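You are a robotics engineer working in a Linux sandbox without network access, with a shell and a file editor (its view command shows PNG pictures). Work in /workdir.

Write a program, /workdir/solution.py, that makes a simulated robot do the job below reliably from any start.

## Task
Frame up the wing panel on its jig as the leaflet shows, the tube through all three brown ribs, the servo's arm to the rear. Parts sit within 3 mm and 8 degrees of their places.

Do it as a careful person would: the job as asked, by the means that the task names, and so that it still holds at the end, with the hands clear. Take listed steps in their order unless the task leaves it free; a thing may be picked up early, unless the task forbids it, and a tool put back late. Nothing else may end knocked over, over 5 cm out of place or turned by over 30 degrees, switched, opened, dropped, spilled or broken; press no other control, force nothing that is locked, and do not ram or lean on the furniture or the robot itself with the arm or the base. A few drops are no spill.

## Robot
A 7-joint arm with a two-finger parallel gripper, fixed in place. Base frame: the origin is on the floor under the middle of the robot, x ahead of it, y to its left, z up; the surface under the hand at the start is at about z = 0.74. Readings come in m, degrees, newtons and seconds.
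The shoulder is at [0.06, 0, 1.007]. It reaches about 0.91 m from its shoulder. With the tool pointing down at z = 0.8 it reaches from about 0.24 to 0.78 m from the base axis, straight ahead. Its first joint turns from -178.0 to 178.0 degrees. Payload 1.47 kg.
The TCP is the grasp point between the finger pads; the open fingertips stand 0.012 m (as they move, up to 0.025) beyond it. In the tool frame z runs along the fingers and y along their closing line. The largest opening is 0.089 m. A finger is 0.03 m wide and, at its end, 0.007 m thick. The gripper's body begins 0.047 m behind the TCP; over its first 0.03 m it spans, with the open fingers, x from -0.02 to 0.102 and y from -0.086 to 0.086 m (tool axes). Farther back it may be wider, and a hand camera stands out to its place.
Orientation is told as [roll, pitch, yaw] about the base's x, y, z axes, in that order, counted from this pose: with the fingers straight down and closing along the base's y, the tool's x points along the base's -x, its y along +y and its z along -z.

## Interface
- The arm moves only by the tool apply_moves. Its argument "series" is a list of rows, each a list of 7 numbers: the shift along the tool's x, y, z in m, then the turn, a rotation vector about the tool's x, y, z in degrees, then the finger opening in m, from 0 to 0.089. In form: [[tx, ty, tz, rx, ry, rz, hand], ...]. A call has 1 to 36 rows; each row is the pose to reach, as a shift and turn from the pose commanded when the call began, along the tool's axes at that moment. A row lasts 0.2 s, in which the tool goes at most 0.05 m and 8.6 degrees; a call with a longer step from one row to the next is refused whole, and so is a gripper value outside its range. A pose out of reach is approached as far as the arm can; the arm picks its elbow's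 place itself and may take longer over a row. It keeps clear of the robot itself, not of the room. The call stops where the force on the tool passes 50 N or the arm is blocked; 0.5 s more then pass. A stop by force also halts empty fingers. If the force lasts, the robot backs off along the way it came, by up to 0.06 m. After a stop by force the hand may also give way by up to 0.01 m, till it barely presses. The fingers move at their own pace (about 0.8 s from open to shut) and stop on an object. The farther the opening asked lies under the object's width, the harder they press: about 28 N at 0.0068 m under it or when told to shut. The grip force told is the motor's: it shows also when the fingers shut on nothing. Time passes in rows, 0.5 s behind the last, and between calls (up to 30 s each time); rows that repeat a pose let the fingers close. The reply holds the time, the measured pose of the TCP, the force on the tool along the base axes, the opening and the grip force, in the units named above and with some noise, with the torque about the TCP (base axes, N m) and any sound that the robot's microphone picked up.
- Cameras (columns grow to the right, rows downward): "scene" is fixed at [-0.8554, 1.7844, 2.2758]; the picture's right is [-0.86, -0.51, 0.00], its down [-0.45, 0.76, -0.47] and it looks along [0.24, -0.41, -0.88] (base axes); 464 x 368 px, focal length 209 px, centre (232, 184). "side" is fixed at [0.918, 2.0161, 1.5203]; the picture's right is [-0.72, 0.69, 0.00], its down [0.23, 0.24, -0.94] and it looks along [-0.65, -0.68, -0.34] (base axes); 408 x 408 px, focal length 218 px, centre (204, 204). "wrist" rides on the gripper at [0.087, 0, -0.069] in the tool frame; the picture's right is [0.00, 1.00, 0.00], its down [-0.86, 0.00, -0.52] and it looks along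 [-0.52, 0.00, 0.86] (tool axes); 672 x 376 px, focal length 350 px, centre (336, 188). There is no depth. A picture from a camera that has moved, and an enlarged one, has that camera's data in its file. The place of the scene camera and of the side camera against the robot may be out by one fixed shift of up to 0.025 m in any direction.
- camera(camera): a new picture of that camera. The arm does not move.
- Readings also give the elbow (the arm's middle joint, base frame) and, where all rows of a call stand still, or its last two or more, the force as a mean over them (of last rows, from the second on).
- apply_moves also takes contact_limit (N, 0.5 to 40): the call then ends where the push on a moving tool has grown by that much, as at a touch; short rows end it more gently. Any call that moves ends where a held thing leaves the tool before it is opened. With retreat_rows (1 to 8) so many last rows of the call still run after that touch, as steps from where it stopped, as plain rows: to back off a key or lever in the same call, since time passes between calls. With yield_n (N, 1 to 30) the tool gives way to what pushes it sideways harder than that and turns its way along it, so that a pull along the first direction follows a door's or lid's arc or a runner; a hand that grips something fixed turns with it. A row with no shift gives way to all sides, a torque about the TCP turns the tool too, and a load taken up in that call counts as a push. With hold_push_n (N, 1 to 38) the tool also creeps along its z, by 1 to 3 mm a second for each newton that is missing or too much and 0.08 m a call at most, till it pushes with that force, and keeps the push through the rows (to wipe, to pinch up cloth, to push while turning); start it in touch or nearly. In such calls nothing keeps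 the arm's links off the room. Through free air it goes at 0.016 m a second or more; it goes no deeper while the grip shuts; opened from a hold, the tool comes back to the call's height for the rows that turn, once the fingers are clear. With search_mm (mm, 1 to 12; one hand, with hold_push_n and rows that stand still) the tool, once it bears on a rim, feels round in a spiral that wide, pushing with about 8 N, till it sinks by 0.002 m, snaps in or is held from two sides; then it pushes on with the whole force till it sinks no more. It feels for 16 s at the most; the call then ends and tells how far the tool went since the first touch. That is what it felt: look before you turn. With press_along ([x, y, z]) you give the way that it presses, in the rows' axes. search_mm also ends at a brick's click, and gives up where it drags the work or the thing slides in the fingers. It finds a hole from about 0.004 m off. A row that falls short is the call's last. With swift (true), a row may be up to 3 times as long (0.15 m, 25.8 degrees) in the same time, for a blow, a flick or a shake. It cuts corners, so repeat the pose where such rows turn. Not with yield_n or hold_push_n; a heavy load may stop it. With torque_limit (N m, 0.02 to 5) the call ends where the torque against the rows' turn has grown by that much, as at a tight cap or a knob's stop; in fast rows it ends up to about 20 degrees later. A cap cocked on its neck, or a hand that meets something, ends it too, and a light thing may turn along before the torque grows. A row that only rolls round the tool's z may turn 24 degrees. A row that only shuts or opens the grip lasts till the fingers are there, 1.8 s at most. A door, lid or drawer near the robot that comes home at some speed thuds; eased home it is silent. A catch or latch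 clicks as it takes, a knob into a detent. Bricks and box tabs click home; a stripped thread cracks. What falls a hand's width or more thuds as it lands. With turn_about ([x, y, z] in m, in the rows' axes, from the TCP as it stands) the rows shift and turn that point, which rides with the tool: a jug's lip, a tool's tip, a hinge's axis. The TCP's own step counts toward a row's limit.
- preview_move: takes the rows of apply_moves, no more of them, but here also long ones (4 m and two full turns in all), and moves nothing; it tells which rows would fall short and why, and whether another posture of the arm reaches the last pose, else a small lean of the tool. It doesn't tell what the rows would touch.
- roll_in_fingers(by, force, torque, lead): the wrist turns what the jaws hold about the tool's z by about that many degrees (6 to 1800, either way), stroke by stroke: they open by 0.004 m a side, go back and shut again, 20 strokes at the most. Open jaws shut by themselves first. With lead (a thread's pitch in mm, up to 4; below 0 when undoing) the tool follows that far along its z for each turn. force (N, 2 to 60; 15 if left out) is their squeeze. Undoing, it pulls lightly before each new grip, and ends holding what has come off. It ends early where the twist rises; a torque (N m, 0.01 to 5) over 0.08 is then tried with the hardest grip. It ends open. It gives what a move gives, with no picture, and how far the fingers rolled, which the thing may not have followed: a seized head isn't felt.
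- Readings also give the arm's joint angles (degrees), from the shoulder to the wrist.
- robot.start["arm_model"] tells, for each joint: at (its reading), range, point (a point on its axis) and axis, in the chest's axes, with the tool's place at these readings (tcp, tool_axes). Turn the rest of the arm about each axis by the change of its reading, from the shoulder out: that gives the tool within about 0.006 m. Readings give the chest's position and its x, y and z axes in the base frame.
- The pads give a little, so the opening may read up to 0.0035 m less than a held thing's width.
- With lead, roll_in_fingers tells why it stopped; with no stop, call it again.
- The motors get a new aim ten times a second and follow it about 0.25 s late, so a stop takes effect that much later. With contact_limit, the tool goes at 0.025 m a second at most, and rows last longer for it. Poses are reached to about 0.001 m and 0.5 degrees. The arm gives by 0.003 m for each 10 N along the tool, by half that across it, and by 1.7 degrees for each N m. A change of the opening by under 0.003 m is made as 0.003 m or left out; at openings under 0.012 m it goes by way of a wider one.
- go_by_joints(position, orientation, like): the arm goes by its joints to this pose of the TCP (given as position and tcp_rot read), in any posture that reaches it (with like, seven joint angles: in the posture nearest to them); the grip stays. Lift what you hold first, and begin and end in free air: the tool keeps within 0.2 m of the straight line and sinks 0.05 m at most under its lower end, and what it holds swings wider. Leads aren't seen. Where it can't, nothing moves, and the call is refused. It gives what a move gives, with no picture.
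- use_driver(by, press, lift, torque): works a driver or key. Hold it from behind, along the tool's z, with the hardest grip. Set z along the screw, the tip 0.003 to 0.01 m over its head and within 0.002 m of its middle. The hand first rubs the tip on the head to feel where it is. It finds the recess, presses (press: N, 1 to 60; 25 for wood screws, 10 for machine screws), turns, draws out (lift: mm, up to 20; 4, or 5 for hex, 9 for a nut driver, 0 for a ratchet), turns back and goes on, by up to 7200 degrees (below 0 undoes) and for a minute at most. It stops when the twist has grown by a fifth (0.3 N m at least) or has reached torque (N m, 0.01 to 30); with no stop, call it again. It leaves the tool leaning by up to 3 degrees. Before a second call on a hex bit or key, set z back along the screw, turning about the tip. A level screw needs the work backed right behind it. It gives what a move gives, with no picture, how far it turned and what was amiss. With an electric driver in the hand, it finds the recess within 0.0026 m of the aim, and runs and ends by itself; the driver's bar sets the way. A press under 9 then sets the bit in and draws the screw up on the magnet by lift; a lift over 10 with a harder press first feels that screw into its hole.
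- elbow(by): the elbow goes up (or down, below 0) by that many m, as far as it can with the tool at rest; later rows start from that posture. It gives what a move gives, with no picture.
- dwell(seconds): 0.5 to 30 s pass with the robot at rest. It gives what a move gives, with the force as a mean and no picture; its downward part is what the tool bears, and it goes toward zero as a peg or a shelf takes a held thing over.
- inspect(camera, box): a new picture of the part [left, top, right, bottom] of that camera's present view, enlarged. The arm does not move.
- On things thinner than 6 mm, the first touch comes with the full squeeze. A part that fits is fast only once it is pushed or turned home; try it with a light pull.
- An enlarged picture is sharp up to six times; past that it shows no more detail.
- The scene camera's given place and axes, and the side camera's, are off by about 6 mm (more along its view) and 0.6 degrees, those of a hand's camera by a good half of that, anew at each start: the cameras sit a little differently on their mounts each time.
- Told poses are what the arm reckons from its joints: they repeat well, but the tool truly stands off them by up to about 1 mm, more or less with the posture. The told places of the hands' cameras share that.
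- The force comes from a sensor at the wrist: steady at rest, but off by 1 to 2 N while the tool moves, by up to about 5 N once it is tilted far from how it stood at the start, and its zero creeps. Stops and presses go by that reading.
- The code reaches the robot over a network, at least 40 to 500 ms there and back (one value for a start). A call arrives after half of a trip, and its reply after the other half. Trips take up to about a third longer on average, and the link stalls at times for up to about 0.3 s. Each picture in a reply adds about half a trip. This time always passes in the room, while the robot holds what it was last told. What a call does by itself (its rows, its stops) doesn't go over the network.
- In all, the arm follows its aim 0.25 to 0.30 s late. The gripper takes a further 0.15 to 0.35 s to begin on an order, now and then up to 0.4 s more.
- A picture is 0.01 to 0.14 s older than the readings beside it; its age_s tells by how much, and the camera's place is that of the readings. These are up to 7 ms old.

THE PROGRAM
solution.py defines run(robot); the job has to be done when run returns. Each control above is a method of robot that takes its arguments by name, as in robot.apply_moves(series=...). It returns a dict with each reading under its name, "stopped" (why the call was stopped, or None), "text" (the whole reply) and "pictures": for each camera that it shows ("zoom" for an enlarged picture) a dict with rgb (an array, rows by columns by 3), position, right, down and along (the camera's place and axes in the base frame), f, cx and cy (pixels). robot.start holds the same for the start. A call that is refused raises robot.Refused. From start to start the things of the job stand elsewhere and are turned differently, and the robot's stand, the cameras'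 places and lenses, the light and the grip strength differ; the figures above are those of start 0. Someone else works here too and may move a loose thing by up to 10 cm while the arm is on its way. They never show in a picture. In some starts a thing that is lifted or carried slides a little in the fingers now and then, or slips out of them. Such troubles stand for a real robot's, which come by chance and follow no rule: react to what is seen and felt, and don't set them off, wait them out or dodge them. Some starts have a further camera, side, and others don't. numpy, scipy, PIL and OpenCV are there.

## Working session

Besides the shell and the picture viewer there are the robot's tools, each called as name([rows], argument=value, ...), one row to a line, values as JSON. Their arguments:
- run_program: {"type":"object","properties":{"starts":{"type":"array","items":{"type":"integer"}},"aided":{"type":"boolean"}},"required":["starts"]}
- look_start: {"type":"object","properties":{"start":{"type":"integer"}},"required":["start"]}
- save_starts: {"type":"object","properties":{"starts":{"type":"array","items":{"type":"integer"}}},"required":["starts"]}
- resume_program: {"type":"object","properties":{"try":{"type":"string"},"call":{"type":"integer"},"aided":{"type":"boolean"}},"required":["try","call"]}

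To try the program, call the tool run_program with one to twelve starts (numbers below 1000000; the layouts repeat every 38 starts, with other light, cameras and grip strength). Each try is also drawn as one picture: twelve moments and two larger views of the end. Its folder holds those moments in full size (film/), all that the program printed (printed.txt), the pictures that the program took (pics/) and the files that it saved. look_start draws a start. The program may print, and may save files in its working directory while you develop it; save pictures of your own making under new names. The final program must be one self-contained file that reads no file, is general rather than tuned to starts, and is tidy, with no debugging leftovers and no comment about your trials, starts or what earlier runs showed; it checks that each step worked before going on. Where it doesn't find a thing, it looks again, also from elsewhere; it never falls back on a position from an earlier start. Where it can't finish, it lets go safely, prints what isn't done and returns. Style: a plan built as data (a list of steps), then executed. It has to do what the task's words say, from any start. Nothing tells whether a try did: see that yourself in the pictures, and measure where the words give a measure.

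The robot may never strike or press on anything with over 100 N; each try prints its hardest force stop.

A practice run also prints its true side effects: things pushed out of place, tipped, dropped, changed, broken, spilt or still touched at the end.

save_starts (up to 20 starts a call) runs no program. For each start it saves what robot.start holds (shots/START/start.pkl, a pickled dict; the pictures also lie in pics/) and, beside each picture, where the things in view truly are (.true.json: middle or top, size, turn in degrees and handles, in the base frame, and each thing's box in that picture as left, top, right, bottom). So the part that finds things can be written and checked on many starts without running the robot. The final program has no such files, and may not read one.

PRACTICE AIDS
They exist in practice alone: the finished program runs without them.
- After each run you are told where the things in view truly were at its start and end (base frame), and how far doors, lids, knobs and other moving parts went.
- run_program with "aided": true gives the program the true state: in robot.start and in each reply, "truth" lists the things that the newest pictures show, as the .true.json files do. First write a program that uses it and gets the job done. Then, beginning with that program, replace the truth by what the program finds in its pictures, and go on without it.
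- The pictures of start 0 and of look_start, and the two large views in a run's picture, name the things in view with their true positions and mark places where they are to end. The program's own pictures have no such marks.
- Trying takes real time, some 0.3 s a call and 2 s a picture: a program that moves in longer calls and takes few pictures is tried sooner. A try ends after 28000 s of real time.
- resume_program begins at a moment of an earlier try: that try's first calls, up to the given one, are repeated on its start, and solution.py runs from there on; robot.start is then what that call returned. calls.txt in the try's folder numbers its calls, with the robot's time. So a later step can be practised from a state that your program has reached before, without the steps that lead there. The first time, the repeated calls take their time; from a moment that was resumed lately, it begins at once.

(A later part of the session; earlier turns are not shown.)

```bash
cd /workdir/dev; ls; wc -l src/*.py; cat src/50_job.py
```

```text
Tm.pkl
Ts.pkl
a1.py
a2.py
a3.py
a4.py
b1.py
b2.py
b3.py
base.py
build.sh
c1.py
c2.py
cal0.pkl
chk.py
d1.py
d2.py
dbg.py
e1.py
e2.py
e3.py
f1.py
four.py
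g1.py
h1.py
h2.py
h3.py
h4.py
jl.py
kin.py
leaf.png
leaf_s.png
m1.png
m2.png
main.py
mont.py
obs.pkl
off.py
pfit.py
rel.py
sol_031.py
sp.py
src
src_v1
src_v2
src_v3
src_v4
src_v5
src_v6
src_v7
st.py
t1.py
t10.py
t11.py
t12.py
t2.py
t3.py
t4.py
t5.py
t6.py
t7.py
t8.py
t9.py
tb.py
te.py
trace.py
trace_s.py
vis0.py
   72 src/10_geom.py
  215 src/20_shapes.py
  303 src/30_vision.py
  148 src/40_arm.py
  642 src/50_job.py
 1380 total


# ---------------------------------------------------------------- the job

TABLE = 740         # about the height of the table in the base frame
FRONT = (-170, -10)  # the middle of the free strip of the mat, where the loose parts lie
TRIES = 8
FALLEN = 42         # a part that is rolled by more than this counts as fallen over


@dataclass(eq=False)
class Part:
    name: str
    shape: Shape
    home: np.ndarray     # where the kit's racks hold it, in the jig's frame; None if it has no rack of its own
    place: np.ndarray    # where it belongs, in the jig's frame
    holds: list          # where on it the fingertips may meet, with y as their closing line; the best first
    width: float         # what the pads have between them
    lookouts: list = ((-10, -40), (-10, 40))  # from over where, relative to its middle, it is looked at
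    way: list = ()       # the poses, relative to its place, by which it comes down to its guides
    feelers: list = ((0, 0),)  # the offsets at which it is offered to them
    strokes: list = ()   # how far it is rubbed to and fro where it sticks on their rim
    press: float = 7     # the most force that it gets, in N
    seated: float = 2.5  # if it seems to be borne no higher than this over its place, it is let go and looked at
    short: float = 2.5   # how far over a hold the fingertips may come to a stop
    play: float = 1.5    # how far the grip may differ from its width
    leeway: float = 2.2  # how far from its place it may be seen to sit
    base: "Part" = None  # the loose part that it goes into

    def __eq__(self, other):
        """A part stays the same one, however it is to be held and wherever it is to go."""
        return isinstance(other, Part) and self.name == other.name

    def __hash__(self):
        return hash(self.name)

    @property
    def long(self):
        return self.shape.size[0] > 200

    @property
    def loose(self):
        return self.shape in (MOUNT, SERVO)


class Builder:
    def __init__(self, robot, parts):
        self.arm = Arm(robot)
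        self.eye = Eye(self.arm)
        self.jig = None
        self.lying = {part: part.home for part in parts}  # where each part was last known, in the jig's frame
        self.held = None                                  # the pose of the held part in the tool's frame
        self.fumbles = Counter()                          # how often each hold on a part has failed

    # ---- getting to know the bench

    def find_jig(self):
        """Looks from the start, then from above each blue patch, then round the table."""
        view = self.eye.view(self.arm.robot.start["pictures"]["wrist"])
        lookouts = [apply(at(yaw=yaw), (520, 0, 0))[:2] for yaw in (0, -40, 40, -80, 80)]
        _, middle = spot_jig(view, TABLE - 2 * MAT)
        for _ in range(10):
            if middle is None and not lookouts:
                break
            x, y = lookouts.pop(0) if middle is None else middle
            self.arm.swing(self.eye.stance((x, y, TABLE), 400, np.degrees(np.arctan2(y, x)), -20))
            view = self.eye.look()
            pose, seen = spot_jig(view, TABLE - 2 * MAT)
            if pose is not None:
                self.jig = pose
                return
            middle = seen if seen is not None and norm(seen - (x, y)) > 30 else None
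        raise Trouble("the jig is not to be seen")

    def calibrate(self):
        """Finds the camera's seat and colour cast and the jig's pose from views of the jig all round."""
        sights, seats = [], []
        for y, distance, yaw, pitch in ((0, 270, 0, -25), (110, 190, 0, -10), (-110, 190, 0, -10), (0, 200, 0, -30),
                                        (0, 200, 0, 5), (0, 210, 90, -25), (0, 210, 90, 10), (0, 210, -90, 10),
                                        (0, 210, -90, -25)):
            self.arm.swing(self.eye.stance(apply(self.jig, (0, y, 0)), distance, heading(self.jig) + yaw, pitch))
            view = self.eye.look()
            seats.append(gap(self.eye.seat, inv(self.arm.pose) @ view.told))
            found = fit_jig([view], self.jig, rough=12)
            if found.share > 0.7:
                sights.append((view, inv(view.pose) @ found.pose))
                self.jig = found.pose
        if len(sights) < 6:
            raise Trouble("the jig's plan cannot be made out")

        def misses(step):
            jig = self.jig @ twist(step[6:])
            return np.concatenate([gap(jig, view.told @ twist(step) @ seen) * (1, 1, 1, 5, 5, 5)
                                   for view, seen in sights])

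        step = np.zeros(12)
        for width in (20, 1):
            step = solve(misses, (5, 5, 5, 1, 1, 1) * 2, step, width)
        self.jig = self.jig @ twist(step[6:])
        self.eye.mounting = twist(step)
        self.eye.seat = self.eye.seat @ twist(np.mean(seats, 0))
        view, seen = sights[0]
        bare = apply(view.pose @ seen, [(x, y - 20, 0) for x in (-50, 10, 45, 70) for y in STATIONS[:-1]])
        blue = np.median(view.sample(view.rgb, bare[view.clear(bare, [])]), 0) / JIG_BLUE
        self.eye.balance = blue.mean() / blue

    def sort_ribs(self):
        """Tells the brown ribs in the racks from the pale ones."""
        racks = [at(*rack, MAT) for rack in RIB_RACKS]
        points, _ = RIB.skin(200, np.random.default_rng(0))
        tints = [[] for _ in racks]
        for spots in ([(-100, 300), (30, 300)], [(-100, 230), (30, 230)], [(-100, 360), (30, 360)]):
            for view in self.overlook(spots):
                for tint, rack in zip(tints, racks):
                    seen = apply(self.jig @ rack, points)
                    seen = seen[view.clear(seen, []) & view.sample(view.shows("wood"), seen)]
                    tint += [g / (r + 1) for r, g, _ in view.sample(view.rgb, seen)]
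            paleness = np.array([np.median(tint) if len(tint) > 30 else np.nan for tint in tints])
            ranked = np.sort(paleness)
            if np.isfinite(ranked[-1]) and ranked[3] - ranked[2] > 0.08:
                for tone, slots in (("brown", paleness <= ranked[2]), ("pale", paleness > ranked[2])):
                    ribs = [part for part in self.lying if part.name.startswith(tone)]
                    self.lying.update(zip(ribs, np.array(racks)[slots]))
                return
        raise Trouble("the racks do not show three brown ribs and six pale ones")

    # ---- getting about

    def others(self, part):
        """The (solid, pose) of all that is known to be on the bench besides this part."""
        return [(fixture, self.jig) for fixture in FIXTURES] + [
            (coat, self.jig @ pose) for other, pose in self.lying.items() if other != part and pose is not None
            for coat in other.shape.coats]

    def headroom(self, part=None):
        """A height over the jig that is well clear of all but this part."""
        tops = [apply(pose, coat.corners)[:, 2].max() for other, pose in self.lying.items()
                if other != part and pose is not None for coat in other.shape.coats]
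        return max(20, *tops) + 16

    def aloft(self, tool, height):
        """This pose of the tool, raised or lowered till the fingertips are that high over the jig."""
        tips = apply(inv(self.jig) @ tool, (0, 0, finger_length(self.arm.opening)))
        return at(z=height - tips[2]) @ tool

    def cruise(self, tool, height=None, **options):
        """Goes up, over and down to this pose of the tool, with the fingertips at least that high on the way."""
        height = height or max(48, self.headroom())
        if self.held is None and self.arm.twisted():
            with suppress(Trouble):
                self.arm.go(self.arm.within_reach(self.aloft(self.arm.pose, height + 60)), pace=12, rest=0)
                self.arm.swing(self.arm.pose)
        if self.aloft(self.arm.pose, height)[2, 3] > self.arm.pose[2, 3] + 3:
            self.arm.go(self.aloft(self.arm.pose, height), pace=12, rest=0)
        if self.aloft(tool, height)[2, 3] > tool[2, 3] + 3:
            self.arm.travel(self.aloft(tool, height), **options)
            self.arm.go(tool, pace=12)
        else:
            self.arm.travel(tool, **options)

    def carry(self, part, pose):
        """Lifts the held part and carries it gently to over this pose."""
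        height = self.headroom(part) + part.holds[0][2, 3]
        self.arm.rise(12, pace=4, rest=0)
        self.cruise(self.aloft(pose @ inv(self.held), height), height, pace=12, turn=4)

    # ---- finding parts

    def hover(self, spot):
        """Goes to where the camera has a wide view round this spot of the mat."""
        target = apply(self.jig, (*np.clip(spot, (-220, -380), (130, 380)), MAT))
        self.cruise(self.arm.within_reach(self.eye.stance(target, 240, heading(self.jig), -12, above=10)), 90)

    def overlook(self, spots):
        """Wide pictures from over these spots."""
        views = []
        for spot in spots:
            self.hover(spot)
            views.append(self.eye.look())
        return views

    def survey(self, part, pose):
        """Close pictures of a part from either side."""
        spot = pose @ at(*part.shape.middle)
        yaw = heading(spot) if not part.loose else heading(self.jig)
        yaw += 180 * (abs(self.arm.wrist_turn(at(*spot[:3, 3], yaw) @ DOWN)) > 120)
        views = []
        for x, y in part.lookouts:
            tool = self.aloft(at(*spot[:3, 3], yaw) @ at(x, y) @ DOWN, max(48, self.headroom()))
            self.cruise(self.arm.within_reach(tool))
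            views.append(self.eye.look())
        return views

    def measure(self, part, *guesses):
        """Fits a part in close pictures, from the best of these guesses. Gives its pose, or None."""
        shape, others = part.shape, self.others(part)
        self.lying[part] = inv(self.jig) @ guesses[0]
        views = self.survey(part, guesses[0])
        if shape in BARS:
            for rolls in ([0], BARS[shape]):
                rolled = [unrolled(guess, shape.middle) @ shape.turned(roll=r) for guess in guesses for r in rolls]
                found = best_fit(views, shape, rolled, slack(shape, 2.5, 0.01), others)
                if found.share > 0.6:
                    break
            if shape is not TRAILING_EDGE:
                found.pose = unrolled(found.pose, shape.middle)
        else:
            found = best_fit(views, shape, guesses, slack(shape, 2.5, 4), others)
        askew = shape in PLATES and 12 < abs(roll_of(found.pose)) < 50
        if found.share < (0.72 if askew else 0.55) or found.count < 30:
            return None
        self.lying[part] = inv(fit_jig(views, self.jig, [*others, (shape, found.pose)]).pose) @ found.pose
        return found.pose

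    def search(self, part):
        """Looks for a part round where it was last known, then farther afield, then all over the mat."""
        shape, others, last = part.shape, self.others(part), self.lying[part]
        near = np.array(FRONT if last is None else last[:2, 3])
        for spots in (near + [(-35, -80), (35, -80), (35, 80), (-35, 80)],
                      near + [(-90, 170), (-90, 0), (-90, -170), (90, -170), (90, 0), (90, 170)],
                      [(-140, -300), (50, -300), (50, -100), (-140, -100),
                       (-140, 100), (50, 100), (50, 300), (-140, 300)]):
            views = self.overlook(spots)
            poses = [pose for pose in hunt(views, shape, self.jig, others)
                     if part.loose or pose[:3, 0] @ (self.jig @ last)[:3, 0] > 0]
            best = best_fit(views, shape, poses, slack(shape, 4, 12), others)
            if best and best.share > 0.4:
                pose = self.measure(part, *[best.pose @ shape.turned(yaw=yaw) for yaw in (0, 180)[:1 + part.loose]])
                if pose is not None:
                    return pose
        raise Trouble("it is not to be seen")

    def find_ends(self, part, pose):
        """Looks along the whole of a long part, which may have been taken for a stretch of itself."""
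        shape = part.shape
        spots = apply(inv(self.jig) @ pose, [(x, 0, 0) for x in (-170, -60, 60, 170)])[:, :2]
        spots += apply(at(yaw=heading(inv(self.jig) @ pose)), (0, 30, 0))[:2]
        views = self.overlook(spots)
        pose = pose @ at(lengthwise(views, shape, pose, self.jig, self.others(part)))
        if shape in PLATES and abs(roll_of(pose)) > FALLEN:
            pose = max(pose, pose @ shape.turned(roll=180), key=lambda side: roughness(views, shape, side))
        again = self.measure(part, *[pose @ at(shift) for shift in (0, 6, -6, 12, -12, 18, -18)])
        return pose if again is None else again

    def locate(self, part):
        pose = None if self.lying[part] is None else self.measure(part, self.jig @ self.lying[part])
        return self.search(part) if pose is None else pose

    def socket(self, part):
        """Where a part's guides are: at its place, or as far off that as its base lies."""
        if part.base is None:
            return part.place
        base = self.lying[part.base]
        return at(*base[:2, 3], 0, heading(base)) @ inv(part.base.place) @ part.place

    def error(self, part):
        """How far a part's middle lies from its place, or its turn, with 8 degrees counting as 3 mm."""
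        middle = at(*part.shape.middle)
        off = gap(part.place @ middle, self.lying[part] @ middle)
        return max(norm(off[:3]), norm(off[3:]) * 3 / 8)

    # ---- taking parts

    def clashes(self, part, tool, opening, sides=(-1, 1)):
        """How many points of the open fingers would be inside something else."""
        half = 17.5 if part.long else 15
        points = [(x, side * (opening / 2 + out), finger_length(part.width) - up)
                  for x, side, up in product(np.linspace(-half, half, 15), sides, range(0, 30, 5))
                  for out in np.arange(0, 8 if up < 9 else 15, 2.5)]
        return sum(other.contains(apply(inv(place) @ tool, points)).sum() for other, place in self.others(part))

    def hand(self, part, pose, hold, lean):
        """The tool's pose for this hold on a part, and the part's pose in the tool's frame."""
        spot = pose @ hold
        if abs(roll_of(spot)) < 6:
            spot = unrolled(spot)
        if part.loose and abs(spot[2, 0]) < 0.07:
            spot = at(*spot[:3, 3], heading(spot), 0, roll_of(spot))
        hand = at(z=15 * abs(np.sin(np.radians(lean))), pitch=-lean) @ DOWN @ at(z=-finger_length(part.width))
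< truncated lines 355-429 >
... Tells how high it stays."""
        arm, goal = self.arm, (pose @ inv(self.held))[:3, 3]
        for _ in range(40):
            left, push = goal - arm.pose[:3, 3], arm.push()
            if push[2] > min(part.press, 5 + 2 * (left[2] < -2)) or left[2] > 5:
                break
            aside = 0.15 * push[:2] if norm(push) > 1 else 0.6 * left[:2]
            arm.nudge((*aside, -2 if push[2] < 0.3 * part.press else -1.2))
        arm.relax()
        return -left[2]

    def stroke(self, part, pose):
        """Slides the held part to pose on what bears it. Tells whether it "drops", is "blocked" or "arrives"."""
        arm, goal = self.arm, (pose @ inv(self.held))[:3, 3]
        for _ in range(24):
            left, push = goal - arm.pose[:3, 3], arm.push()
            way = unit(left[:2])
            if left[2] > 1.2:
                return "drops"
            if norm(left[:2]) < 0.6:
                return "arrives"
            if push[:2] @ way < -part.press or abs(arm.width - part.width) > 3:
                break
            arm.nudge((*(1.2 * way), np.clip(0.4 * (push[2] - 0.7 * part.press), -2, 1)))
        return "blocked"

    def rub(self, part, pose):
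        """Rubs the held part to and fro about pose. Tells whether it "drops", is "caught" from two sides or "free"."""
        for x, y in part.strokes:
            there = self.stroke(part, pose @ at(x, y))
            back = there if there == "drops" else self.stroke(part, pose @ at(-x, -y))
            if back == "drops":
                return "drops"
            if there == back == "blocked":
                self.arm.relax()
                return "caught"
        return "free"

    def settle(self, part, aim):
        """Works the held part down to aim. Tells whether it is inside its guides, where it can be left."""
        def here(height):
            return at(*((self.arm.pose @ self.held)[:2, 3] - aim[:2, 3]), height) @ aim

        height, outcome = self.sink(part, aim), "drops"
        for _ in range(3):
            if height > part.seated and outcome == "drops":
                outcome = self.rub(part, here(height))
                height = self.sink(part, here(0)) if outcome == "drops" else height
        return height <= part.seated or outcome != "free"

    def lower(self, part):
        """Sets the held part down into its guides. If it stands in them already, it is not lifted out."""
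        arm, way = self.arm, part.way
        off = gap(self.socket(part), self.lying[part])
        if norm(off[:2]) < 4 and off[2] < way[-1][2, 3] and norm(off[3:]) < 10:
            goal = part.place if off[2] < 2.5 else self.socket(part)
            place, way = arm.pose @ self.held @ inv(self.lying[part]) @ goal, [at(z=off[2] + 2)]
            part = replace(part, seated=2.5)
        else:
            place = self.sight(part)
            arm.go(at(z=(arm.pose @ self.held)[2, 3] - place[2, 3]) @ place @ inv(self.held), pace=8, rest=0)
        for tries, offset in enumerate(part.feelers):
            aim = place @ at(*offset)
            if tries:
                arm.rise(2)
            for stop in way:
                if not arm.move(aim @ stop @ inv(self.held), pace=4, turn=4, rest=2, contact_limit=5):
                    break
            if self.settle(part, aim):
                self.held = inv(arm.pose) @ aim
                return
        raise Trouble("it does not go into its place")

    def lay(self, part):
        """Lowers a bar. If the grip tells that it is on its side, it goes back on its rack and is rolled over."""
        if abs(self.arm.width - part.width) < 1.2:
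            return self.lower(part)
        _, width, height = part.shape.size
        self.set_down(part, part.home @ at(z=(width - height) / 2))
        self.let_go(part)
        self.drag(part, self.jig @ part.home, 8, -0.75 * (width + height))

    def thread(self, part):
        """Pushes the held tube through the root ribs, feeling about for a hole where its tip meets a rib."""
        arm, outside = self.arm, at(-104)
        depth, *aside = apply(inv(part.place) @ self.lying[part], (75, 0, 0)) - (75, 0, 0)
        if norm(aside) < 4 and depth > -100:
            place = arm.pose @ self.held @ inv(self.lying[part]) @ part.place
        else:
            place = self.sight(part)
            start = place @ outside @ inv(self.held)
            arm.go(at(z=arm.pose[2, 3] - start[2, 3]) @ start, pace=12, rest=0)
            if not arm.move(place @ outside @ at(-6) @ inv(self.held), pace=5, contact_limit=5):
                raise Trouble("it met something on the way down")
            arm.go(start, pace=2)
        for offset in part.feelers:
            line = place @ at(0, *offset)
            depth = (inv(line) @ arm.pose @ self.held)[0, 3]
            for back in (2, 1):
                arm.go(line @ at(depth - back) @ inv(self.held), pace=2, rest=0)
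            if arm.move(line @ inv(self.held), pace=2, contact_limit=5):
                return
        arm.go(place @ outside @ at(-4) @ inv(self.held), pace=4)
        raise Trouble("it does not go through the ribs")

    def set_down(self, part, pose):
        """Puts the held part down where it needs no guiding."""
        self.carry(part, self.jig @ pose)
        self.arm.wait()
        self.arm.tare()
        self.arm.move(at(z=3) @ self.jig @ pose @ inv(self.held), pace=4, rest=2, contact_limit=4)
        self.sink(part, self.jig @ pose)

    def let_go(self, part, room=7):
        """Opens the fingers and lifts them away. The part counts as lying where they left it."""
        arm = self.arm
        if self.held is not None:
            self.lying[part] = inv(self.jig) @ arm.pose @ self.held
            self.held = None
        if arm.opening == SHUT:
            arm.grip(max(arm.width + room, 12))
        arm.go(arm.pose @ at(z=-25), pace=6, rest=0)

    def recover(self, part):
        """Frees the hand after a mishap: what it still holds goes back to where it came from."""
        arm, origin = self.arm, self.lying[part] if part.home is None else part.home
        if self.held is not None and arm.width > 1.2 and norm(gap(self.jig @ origin, arm.pose @ self.held)[:3]) > 12:
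            try:
                self.set_down(part, origin)
            except Trouble as trouble:
                print(f"{part.name}: {trouble}")
        self.let_go(part)

    def turn_up(self, part, pose):
        """Lays the servo, which has fallen on its side, on the free mat, and turns it upright there by its lugs."""
        side, spot = np.sign(roll_of(pose)), at(*FRONT, MAT)
        upright = at(yaw=90 + 90 * side)
        flat = upright @ at(z=5.8, roll=90 * side)
        for holds, place in (([at(0, y, z, yaw) for z in (1.5, 5) for y in (9, 11) for yaw in (90, -90)], flat),
                             ([at(0, 3, 15.2, -90, -62)], upright @ at(z=1, roll=10 * side))):
            task = replace(part, holds=[inv(flat) @ hold for hold in holds], width=31.8, place=spot @ place, base=None)
            self.take(task, pose)
            self.set_down(task, task.place)
            self.let_go(task, 18)
            pose = self.locate(part)
            if norm(gap(self.jig @ task.place, pose)[3:]) > 30:
                raise Trouble("it did not stay as it was put down")
        return pose

    def tip_up(self, part, pose):
        """Lays a rib or spar that has fallen flat on an empty rack, and tips it off that between the open fingers."""
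        arm, width = self.arm, part.shape.size[2]
        if part.long and roll_of(pose) < 0:
            pose = pose @ part.shape.turned(yaw=180)
        side = np.sign(roll_of(pose))
        racks, xs, balance = (SPAR_RACKS, (-26, -60, 40), 0.48 * width) if part.long else (RIB_RACKS, [-14], 9.6)
        holds = [at(x, -4.5 * side, width / 2, roll=-90 * side) @ at(yaw=yaw) for yaw in (0, 180) for x in xs]
        task = replace(part, holds=holds, width=width, short=5)
        middle, cage = balance - width / 2, width + 3
        taken = [spot[:2, 3] for other, spot in self.lying.items() if other != part and spot is not None]

        def hindrance(rack):
            tool = self.jig @ at(*rack, MAT) @ at(xs[0], side * (middle + 5), 1) @ DOWN @ at(z=-finger_length(cage))
            return self.clashes(task, tool, cage + 12) + 1e4 * (norm(np.subtract(taken, rack), axis=1).min() < 10)

        rack = at(*min(racks, key=hindrance), MAT)
        task.place = rack @ at(0, side * balance, 11.5, roll=90 * side)
        self.take(task, pose @ part.shape.turned(roll=90 * side - roll_of(pose)))
        self.set_down(task, task.place)
        self.lying[part], self.held = task.place, None
        arm.grip(cage)
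        arm.wait()
        arm.tare()
        arm.move(at(z=-12) @ arm.pose, pace=2, contact_limit=2)
        start, across = at(z=0.7) @ arm.pose, (self.jig @ rack)[:3, 1] * side
        self.lying[part] = rack @ at(0, side * 9.5)
        for brink in (middle + 11, 9.5, 9.5):
            arm.grip(cage)
            for centre in (brink, 12 - cage / 2, 9.5):
                arm.move(at(*across * (centre - middle)) @ start, pace=1.5, rest=3, contact_limit=6)
            arm.grip(SHUT)
            if arm.width < 5:
                break
        self.let_go(part)
        return self.locate(part)

    def make_room(self, part, pose):
        """Puts in first those ribs of the racks that leave no room for a finger beside a fallen one."""
        for other, spot in list(self.lying.items()):
            if other.shape is RIB and abs(roll_of(spot)) < FALLEN and self.error(other) > 20:
                x, y, _ = apply(inv(self.jig @ spot) @ pose, (-14, 0, 12.5))
                if abs(x) < 80 and abs(y) < 33:
                    self.install(other, Builder.lower)
                    pose = self.locate(part)
        return pose

    def install(self, part, put):
        """Puts a part in its place and looks at it there, again and again till it sits."""
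        for tries in range(TRIES + 1):
            try:
                pose = self.locate(part)
                if self.error(part) < (part.leeway if tries < TRIES else 3):
                    return
                if tries == TRIES:
                    break
                if part.long and (tries or norm(gap(part.home, self.lying[part])) > 3):
                    pose = self.find_ends(part, pose)
                if abs(roll_of(pose)) > FALLEN and part.shape is SERVO:
                    pose = self.turn_up(part, pose)
                if abs(roll_of(pose)) > FALLEN and part.shape is RIB:
                    pose = self.make_room(part, pose)
                if abs(roll_of(pose)) > FALLEN and part.shape in PLATES:
                    pose = self.tip_up(part, pose)
                if abs(roll_of(pose)) > FALLEN:
                    raise Trouble("it has fallen over")
                self.take(part, pose)
                put(self, part)
                self.let_go(part)
            except Trouble as trouble:
                print(f"{part.name}: {trouble}")
                self.recover(part)
        raise Trouble("it does not sit in its place")

    def withdraw(self):
        if self.jig is not None:
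            self.hover((-10, 15))
        self.arm.grip(OPEN)


def make_plan():
    """The steps in the leaflet's order: a name, a method of the Builder, and its arguments."""
    def strip(name, shape, home, place, tips, width, entry, put=Builder.lower,
              strokes=((2, 0), (0, 2), (4, 0), (0, 3.5), (8, 0)), **more):
        holds = [at(x + shift, 0, tip) for shift, tip, x in product((0, 2, -2), tips, (-20, 20, -60, 60, -100, 100))]
        return Part(name, shape, home, place, holds, width, lookouts=[(-220, -40), (-220, 40), (0, 40), (0, -40)],
                    way=[at(z=entry + 3), at(z=entry + 1)], strokes=strokes, **more), put

    def rib(tone, station):
        holds = [at(x, 0, tip) for tip in (8, 11.5, 15, 18) for x in (3, -8, 14)]
        holds += [at(x, 0, tip) for x, tip in ((-55, 8), (55, 3), (-64, 8), (64, 3), (-70, 6), (70, 3))]
        return Part(f"{tone} rib at {station} mm", RIB, None, at(-4, station), holds, 3, way=[at(z=19), at(z=17)],
                    strokes=[(1.5, 0), (0, 1.5), (3, 0), (0, 2.5)], press=3.5, seated=20), Builder.lower

    tube = Part("tube", TUBE, at(-150, 110, -4, -90), at(-14, 140, 7.5, -90), [at(-62), at(-62, 0, 2)], 8,
                lookouts=[(-60, -40), (-60, 40), (10, 40)],
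                feelers=[(0, 0), *circle(0, 0, 0.8, 6), *circle(0, 0, 1.6, 10)])
    mount = Part("servo mount", MOUNT, None, at(*BAY),
                 [at(24.4, 0, tip, yaw) for tip in (14, 16.5) for yaw in (90, -90)], 5.6,
                 way=[at(0, -0.75, 36, roll=-30), at(0, -0.75, 17, roll=-30), at(z=11, roll=-10), at(z=5)],
                 feelers=[(0, 0), (0, 1.2), (0, -1.2), (1.2, 0), (-1.2, 0)], seated=6, leeway=2.7)
    servo = Part("servo", SERVO, None, at(*BAY) @ at(-0.5, 0, 3),
                 [at(0, 0, tip, yaw) for tip in (13, 16.5, 20) for yaw in (0, 180)], 12, way=[at(z=13), at(z=11)],
                 feelers=[(0, 0), *circle(0, 0, 0.8, 4), (0, 0), *circle(0, 0, 1.4, 8)],
                 seated=6, leeway=2, base=mount)
    parts = [
        strip("tall spar", TALL_SPAR, at(*SPAR_RACKS[0], MAT), at(-36, 0, 0, -90), (3, 7), 3, 11),
        strip("low spar", LOW_SPAR, at(*SPAR_RACKS[1], MAT), at(34, 0, 0, -90), (3, 6), 3, 11),
        *[rib("pale", station) for station in STATIONS[:2:-1]],
        *[rib("brown", station) for station in STATIONS[2::-1]],
        (tube, Builder.thread),
        (mount, Builder.lower),
        (servo, Builder.lower),
        strip("trailing edge", TRAILING_EDGE, at(-20, -374, -2), at(71.3, 0, 0, -90), [-3.2], 26, 11,
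              seated=4.3, short=4.5),
        strip("leading edge", LEADING_EDGE, at(-20, -328, -2), at(-71.9, 0, 0, -90), (1, 3, 6), 11, 16,
              put=Builder.lay, play=3.8),
        strip("top spar", TOP_SPAR, at(-20, -294, -2), at(-36, 0, 19, -90), (-1, 1.5), 8, 7,
              put=Builder.lay, strokes=[(0, 2), (0, 4)], play=2.8, leeway=1.8),
    ]
    return [("find the jig", Builder.find_jig, ()),
            ("measure the jig", Builder.calibrate, ()),
            ("sort the ribs", Builder.sort_ribs, ()),
            *[(f"put in the {part.name}", Builder.install, (part, put)) for part, put in parts],
            ("clear the hand", Builder.withdraw, ())]


def run(robot):
    plan = make_plan()
    builder = Builder(robot, [arguments[0] for _, _, arguments in plan if arguments])
    for done, (name, action, arguments) in enumerate(plan):
        try:
            action(builder, *arguments)
        except Trouble as trouble:
            print(f"Could not {name}: {trouble}.")
            print("Not done:", "; ".join(step[0] for step in plan[done:]))
            with suppress(Trouble):
                builder.withdraw()
            return
    print("The wing panel is framed up.")
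```

```bash
cd /workdir/dev; sed -n 255,345p src/50_job.py; diff src_v7/50_job.py src/50_job.py; diff src_v7/20_shapes.py src/20_shapes.py;  diff src_v7/30_vision.py src/30_vision.py; diff src_v7/40_arm.py src/40_arm.py; diff src_v7/10_geom.py src/10_geom.py
```

```text
    def error(self, part):
        """How far a part's middle lies from its place, or its turn, with 8 degrees counting as 3 mm."""
        middle = at(*part.shape.middle)
        off = gap(part.place @ middle, self.lying[part] @ middle)
        return max(norm(off[:3]), norm(off[3:]) * 3 / 8)

    # ---- taking parts

    def clashes(self, part, tool, opening, sides=(-1, 1)):
        """How many points of the open fingers would be inside something else."""
        half = 17.5 if part.long else 15
        points = [(x, side * (opening / 2 + out), finger_length(part.width) - up)
                  for x, side, up in product(np.linspace(-half, half, 15), sides, range(0, 30, 5))
                  for out in np.arange(0, 8 if up < 9 else 15, 2.5)]
        return sum(other.contains(apply(inv(place) @ tool, points)).sum() for other, place in self.others(part))

    def hand(self, part, pose, hold, lean):
        """The tool's pose for this hold on a part, and the part's pose in the tool's frame."""
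        spot = pose @ hold
        if abs(roll_of(spot)) < 6:
            spot = unrolled(spot)
        if part.loose and abs(spot[2, 0]) < 0.07:
            spot = at(*spot[:3, 3], heading(spot), 0, roll_of(spot))
        hand = at(z=15 * abs(np.sin(np.radians(lean))), pitch=-lean) @ DOWN @ at(z=-finger_length(part.width))
        return spot @ hand, inv(hold @ hand)

    def lean(self, part, pose, hold):
        """How far the hand has to lean towards the robot to reach this hold."""
        leans = (lean for lean in range(30) if self.arm.reaches(at(z=60) @ self.hand(part, pose, hold, lean)[0]))
        return next(leans, 0)

    def grasp(self, part, pose, then):
        """The rank of the hold, the lean and the opening that suit a part at this pose, which is to go to then."""
        options = []
        for (rank, hold), room in product(enumerate(part.holds), (11, 5)):
            lean = self.lean(part, pose, hold)
            tool, held = self.hand(part, pose, hold, lean)
            turn = max(abs(self.arm.wrist_turn(tool)), abs(self.arm.wrist_turn(then @ inv(held))))
            cost = 5 * self.clashes(part, tool, part.width + room) + rank - room / 2 + max(turn - 120, 0) / 5
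            options.append((cost + 20 * self.fumbles[part, rank], rank, lean, part.width + room))
        return min(options)[1:]

    def drag(self, part, pose, start, way):
        """Presses the fingertips on a strip, start to the side of its middle, and draws them that way across it."""
        arm, hold = self.arm, part.holds[0] @ at(y=start)
        tool, _ = self.hand(part, pose, hold, self.lean(part, pose, hold))
        tool = min(tool @ at(yaw=90), tool @ at(yaw=-90), key=lambda turned: abs(arm.wrist_turn(turned)))
        arm.opening = 3.0
        self.cruise(tool @ at(z=-25))
        arm.tare()
        arm.move(tool, pace=3, contact_limit=2)
        shift = at(*(pose @ hold)[:3, 1] * way)
        arm.move(shift @ arm.pose, pace=1.5, hold_push_n=3)
        self.lying[part] = inv(self.jig) @ shift @ pose

    def take(self, part, pose):
        """Shuts the fingers on a part, after a last look from just over it."""
        arm, shape = self.arm, part.shape
        rank, lean, arm.opening = self.grasp(part, pose, self.jig @ self.socket(part))
        hold = part.holds[rank]
        self.fumbles[part, rank] += 1
        self.cruise(self.hand(part, pose, hold, lean)[0] @ at(z=-25))
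        arm.tare()
        last = fit_shape([self.eye.look()], shape, pose, (0.05 if part.long else 1, 1, 0.05, 0.05, 0.05, 1),
                         (2, 1, 0.7), self.others(part), inv(pose) @ unrolled(pose))
        if last.share < 0.25 and (last.count or abs(hold[0, 3]) < 50):
            raise Trouble("it is not where it was")
        tool, held = self.hand(part, last.pose, hold, lean)
        if arm.move(tool @ at(z=-6), pace=5, contact_limit=6):
            arm.move(tool, pace=2, contact_limit=6)
        x, _, z, _, pitch, _ = gap(arm.pose, tool)
        if z > part.short:
            if part.long and part.width > min(shape.size[1:]) and self.error(part) > 20:
                away = max((-1, 1), key=lambda side: self.clashes(part, tool, arm.opening, [side]))
                self.drag(part, pose, away * (16 - part.width / 2), away * 14)
            raise Trouble("the fingers met something on the way down")
        arm.grip(SHUT)
        arm.wait()
        if abs(arm.width - part.width) > part.play:
            raise Trouble("the fingers did not get hold of it")
        self.held = at(x, 0, z, pitch=pitch) @ held
        self.fumbles[part, rank] -= 1

    # ---- putting parts in

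    def sight(self, part):
        """Carries the held part to beside its place and sees both from there. Gives the place in the base frame."""
        aside = at(y=45 if part.shape is MOUNT else 15)
        self.carry(part, self.jig @ self.socket(part) @ aside)
        self.arm.wait()
7c7
< TRIES = 6
---
> TRIES = 8
25a26
>     play: float = 1.5    # how far the grip may differ from its width
198,202c199,208
<         spread = slack(shape, 2.5, 0.01 if shape in BARS else 4)
<         found = best_fit(views, shape, guesses, spread, others)
<         if shape is TOP_SPAR and found.share < 0.55:
<             found = best_fit(views, shape, [guess @ shape.turned(roll=90) for guess in guesses], spread, others)
<             found.pose = unrolled(found.pose, shape.middle)
---
>         if shape in BARS:
>             for rolls in ([0], BARS[shape]):
>                 rolled = [unrolled(guess, shape.middle) @ shape.turned(roll=r) for guess in guesses for r in rolls]
>                 found = best_fit(views, shape, rolled, slack(shape, 2.5, 0.01), others)
>                 if found.share > 0.6:
>                     break
>             if shape is not TRAILING_EDGE:
>                 found.pose = unrolled(found.pose, shape.middle)
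>         else:
>             found = best_fit(views, shape, guesses, slack(shape, 2.5, 4), others)
222,227c228
<                 guesses = [unrolled(best.pose, shape.middle) if shape in BARS else best.pose]
<                 if part.loose:
<                     guesses.append(best.pose @ shape.turned(yaw=180))
<                 if shape in (LEADING_EDGE, TRAILING_EDGE) and abs(roll_of(best.pose)) > 20:
<                     guesses.append(best.pose)
<                 pose = self.measure(part, *guesses)
---
>                 pose = self.measure(part, *[best.pose @ shape.turned(yaw=yaw) for yaw in (0, 180)[:1 + part.loose]])
263c264
<     def clashes(self, part, tool, opening):
---
>     def clashes(self, part, tool, opening, sides=(-1, 1)):
267c268
<                   for x, side, up in product(np.linspace(-half, half, 15), (-1, 1), range(0, 30, 5))
---
>                   for x, side, up in product(np.linspace(-half, half, 15), sides, range(0, 30, 5))
280a282,286
>     def lean(self, part, pose, hold):
>         """How far the hand has to lean towards the robot to reach this hold."""
>         leans = (lean for lean in range(30) if self.arm.reaches(at(z=60) @ self.hand(part, pose, hold, lean)[0]))
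>         return next(leans, 0)
> 
285,286c291
<             leans = (lean for lean in range(30) if self.arm.reaches(at(z=60) @ self.hand(part, pose, hold, lean)[0]))
<             lean = next(leans, 0)
---
>             lean = self.lean(part, pose, hold)
292a298,310
>     def drag(self, part, pose, start, way):
>         """Presses the fingertips on a strip, start to the side of its middle, and draws them that way across it."""
>         arm, hold = self.arm, part.holds[0] @ at(y=start)
>         tool, _ = self.hand(part, pose, hold, self.lean(part, pose, hold))
>         tool = min(tool @ at(yaw=90), tool @ at(yaw=-90), key=lambda turned: abs(arm.wrist_turn(turned)))
>         arm.opening = 3.0
>         self.cruise(tool @ at(z=-25))
>         arm.tare()
>         arm.move(tool, pace=3, contact_limit=2)
>         shift = at(*(pose @ hold)[:3, 1] * way)
>         arm.move(shift @ arm.pose, pace=1.5, hold_push_n=3)
>         self.lying[part] = inv(self.jig) @ shift @ pose
> 
309a328,330
>             if part.long and part.width > min(shape.size[1:]) and self.error(part) > 20:
>                 away = max((-1, 1), key=lambda side: self.clashes(part, tool, arm.opening, [side]))
>                 self.drag(part, pose, away * (16 - part.width / 2), away * 14)
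313c334
<         if abs(arm.width - part.width) > (2.8 if shape is TOP_SPAR else 1.5):
---
>         if abs(arm.width - part.width) > part.play:
407,408c428,429
<         """Lowers the top spar. If the grip tells that it is on its side, it is first let fall flat on its rack."""
<         if self.arm.width > 6.8:
---
>         """Lowers a bar. If the grip tells that it is on its side, it goes back on its rack and is rolled over."""
>         if abs(self.arm.width - part.width) < 1.2:
410,412c431,434
<         flat = at(y=-70) @ part.home
<         self.set_down(part, flat @ at(0, -3, 2) @ part.shape.turned(roll=-50))
<         self.lying[part], self.held = flat, None
---
>         _, width, height = part.shape.size
>         self.set_down(part, part.home @ at(z=(width - height) / 2))
>         self.let_go(part)
>         self.drag(part, self.jig @ part.home, 8, -0.75 * (width + height))
594,595c616,619
<         strip("trailing edge", TRAILING_EDGE, at(-20, -374, -2), at(71.3, 0, 0, -90), (-2.2, 0.2), 26, 11, seated=3.3),
<         strip("leading edge", LEADING_EDGE, at(-20, -328, -2), at(-71.9, 0, 0, -90), (1, 3), 11, 16),
---
>         strip("trailing edge", TRAILING_EDGE, at(-20, -374, -2), at(71.3, 0, 0, -90), [-3.2], 26, 11,
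>               seated=4.3, short=4.5),
>         strip("leading edge", LEADING_EDGE, at(-20, -328, -2), at(-71.9, 0, 0, -90), (1, 3, 6), 11, 16,
>               put=Builder.lay, play=3.8),
597c621
<               put=Builder.lay, strokes=[(0, 2), (0, 4)], leeway=1.8),
---
>               put=Builder.lay, strokes=[(0, 2), (0, 4)], play=2.8, leeway=1.8),
138,139c138,140
< BARS = TOP_SPAR, LEADING_EDGE, TRAILING_EDGE, TUBE  # their outlines do not tell their roll
< PLATES = RIB, TALL_SPAR, LOW_SPAR                   # they stand on an edge, and can fall flat
---
> PLATES = RIB, TALL_SPAR, LOW_SPAR  # they stand on an edge, and can fall flat
> BARS = {TUBE: [0], TOP_SPAR: [0, 90], LEADING_EDGE: [0, -90, 138],  # their outlines barely tell their roll,
>         TRAILING_EDGE: [0, -15, 15, -30, 30, -90, 194]}             # and these are the ones that they may have
```

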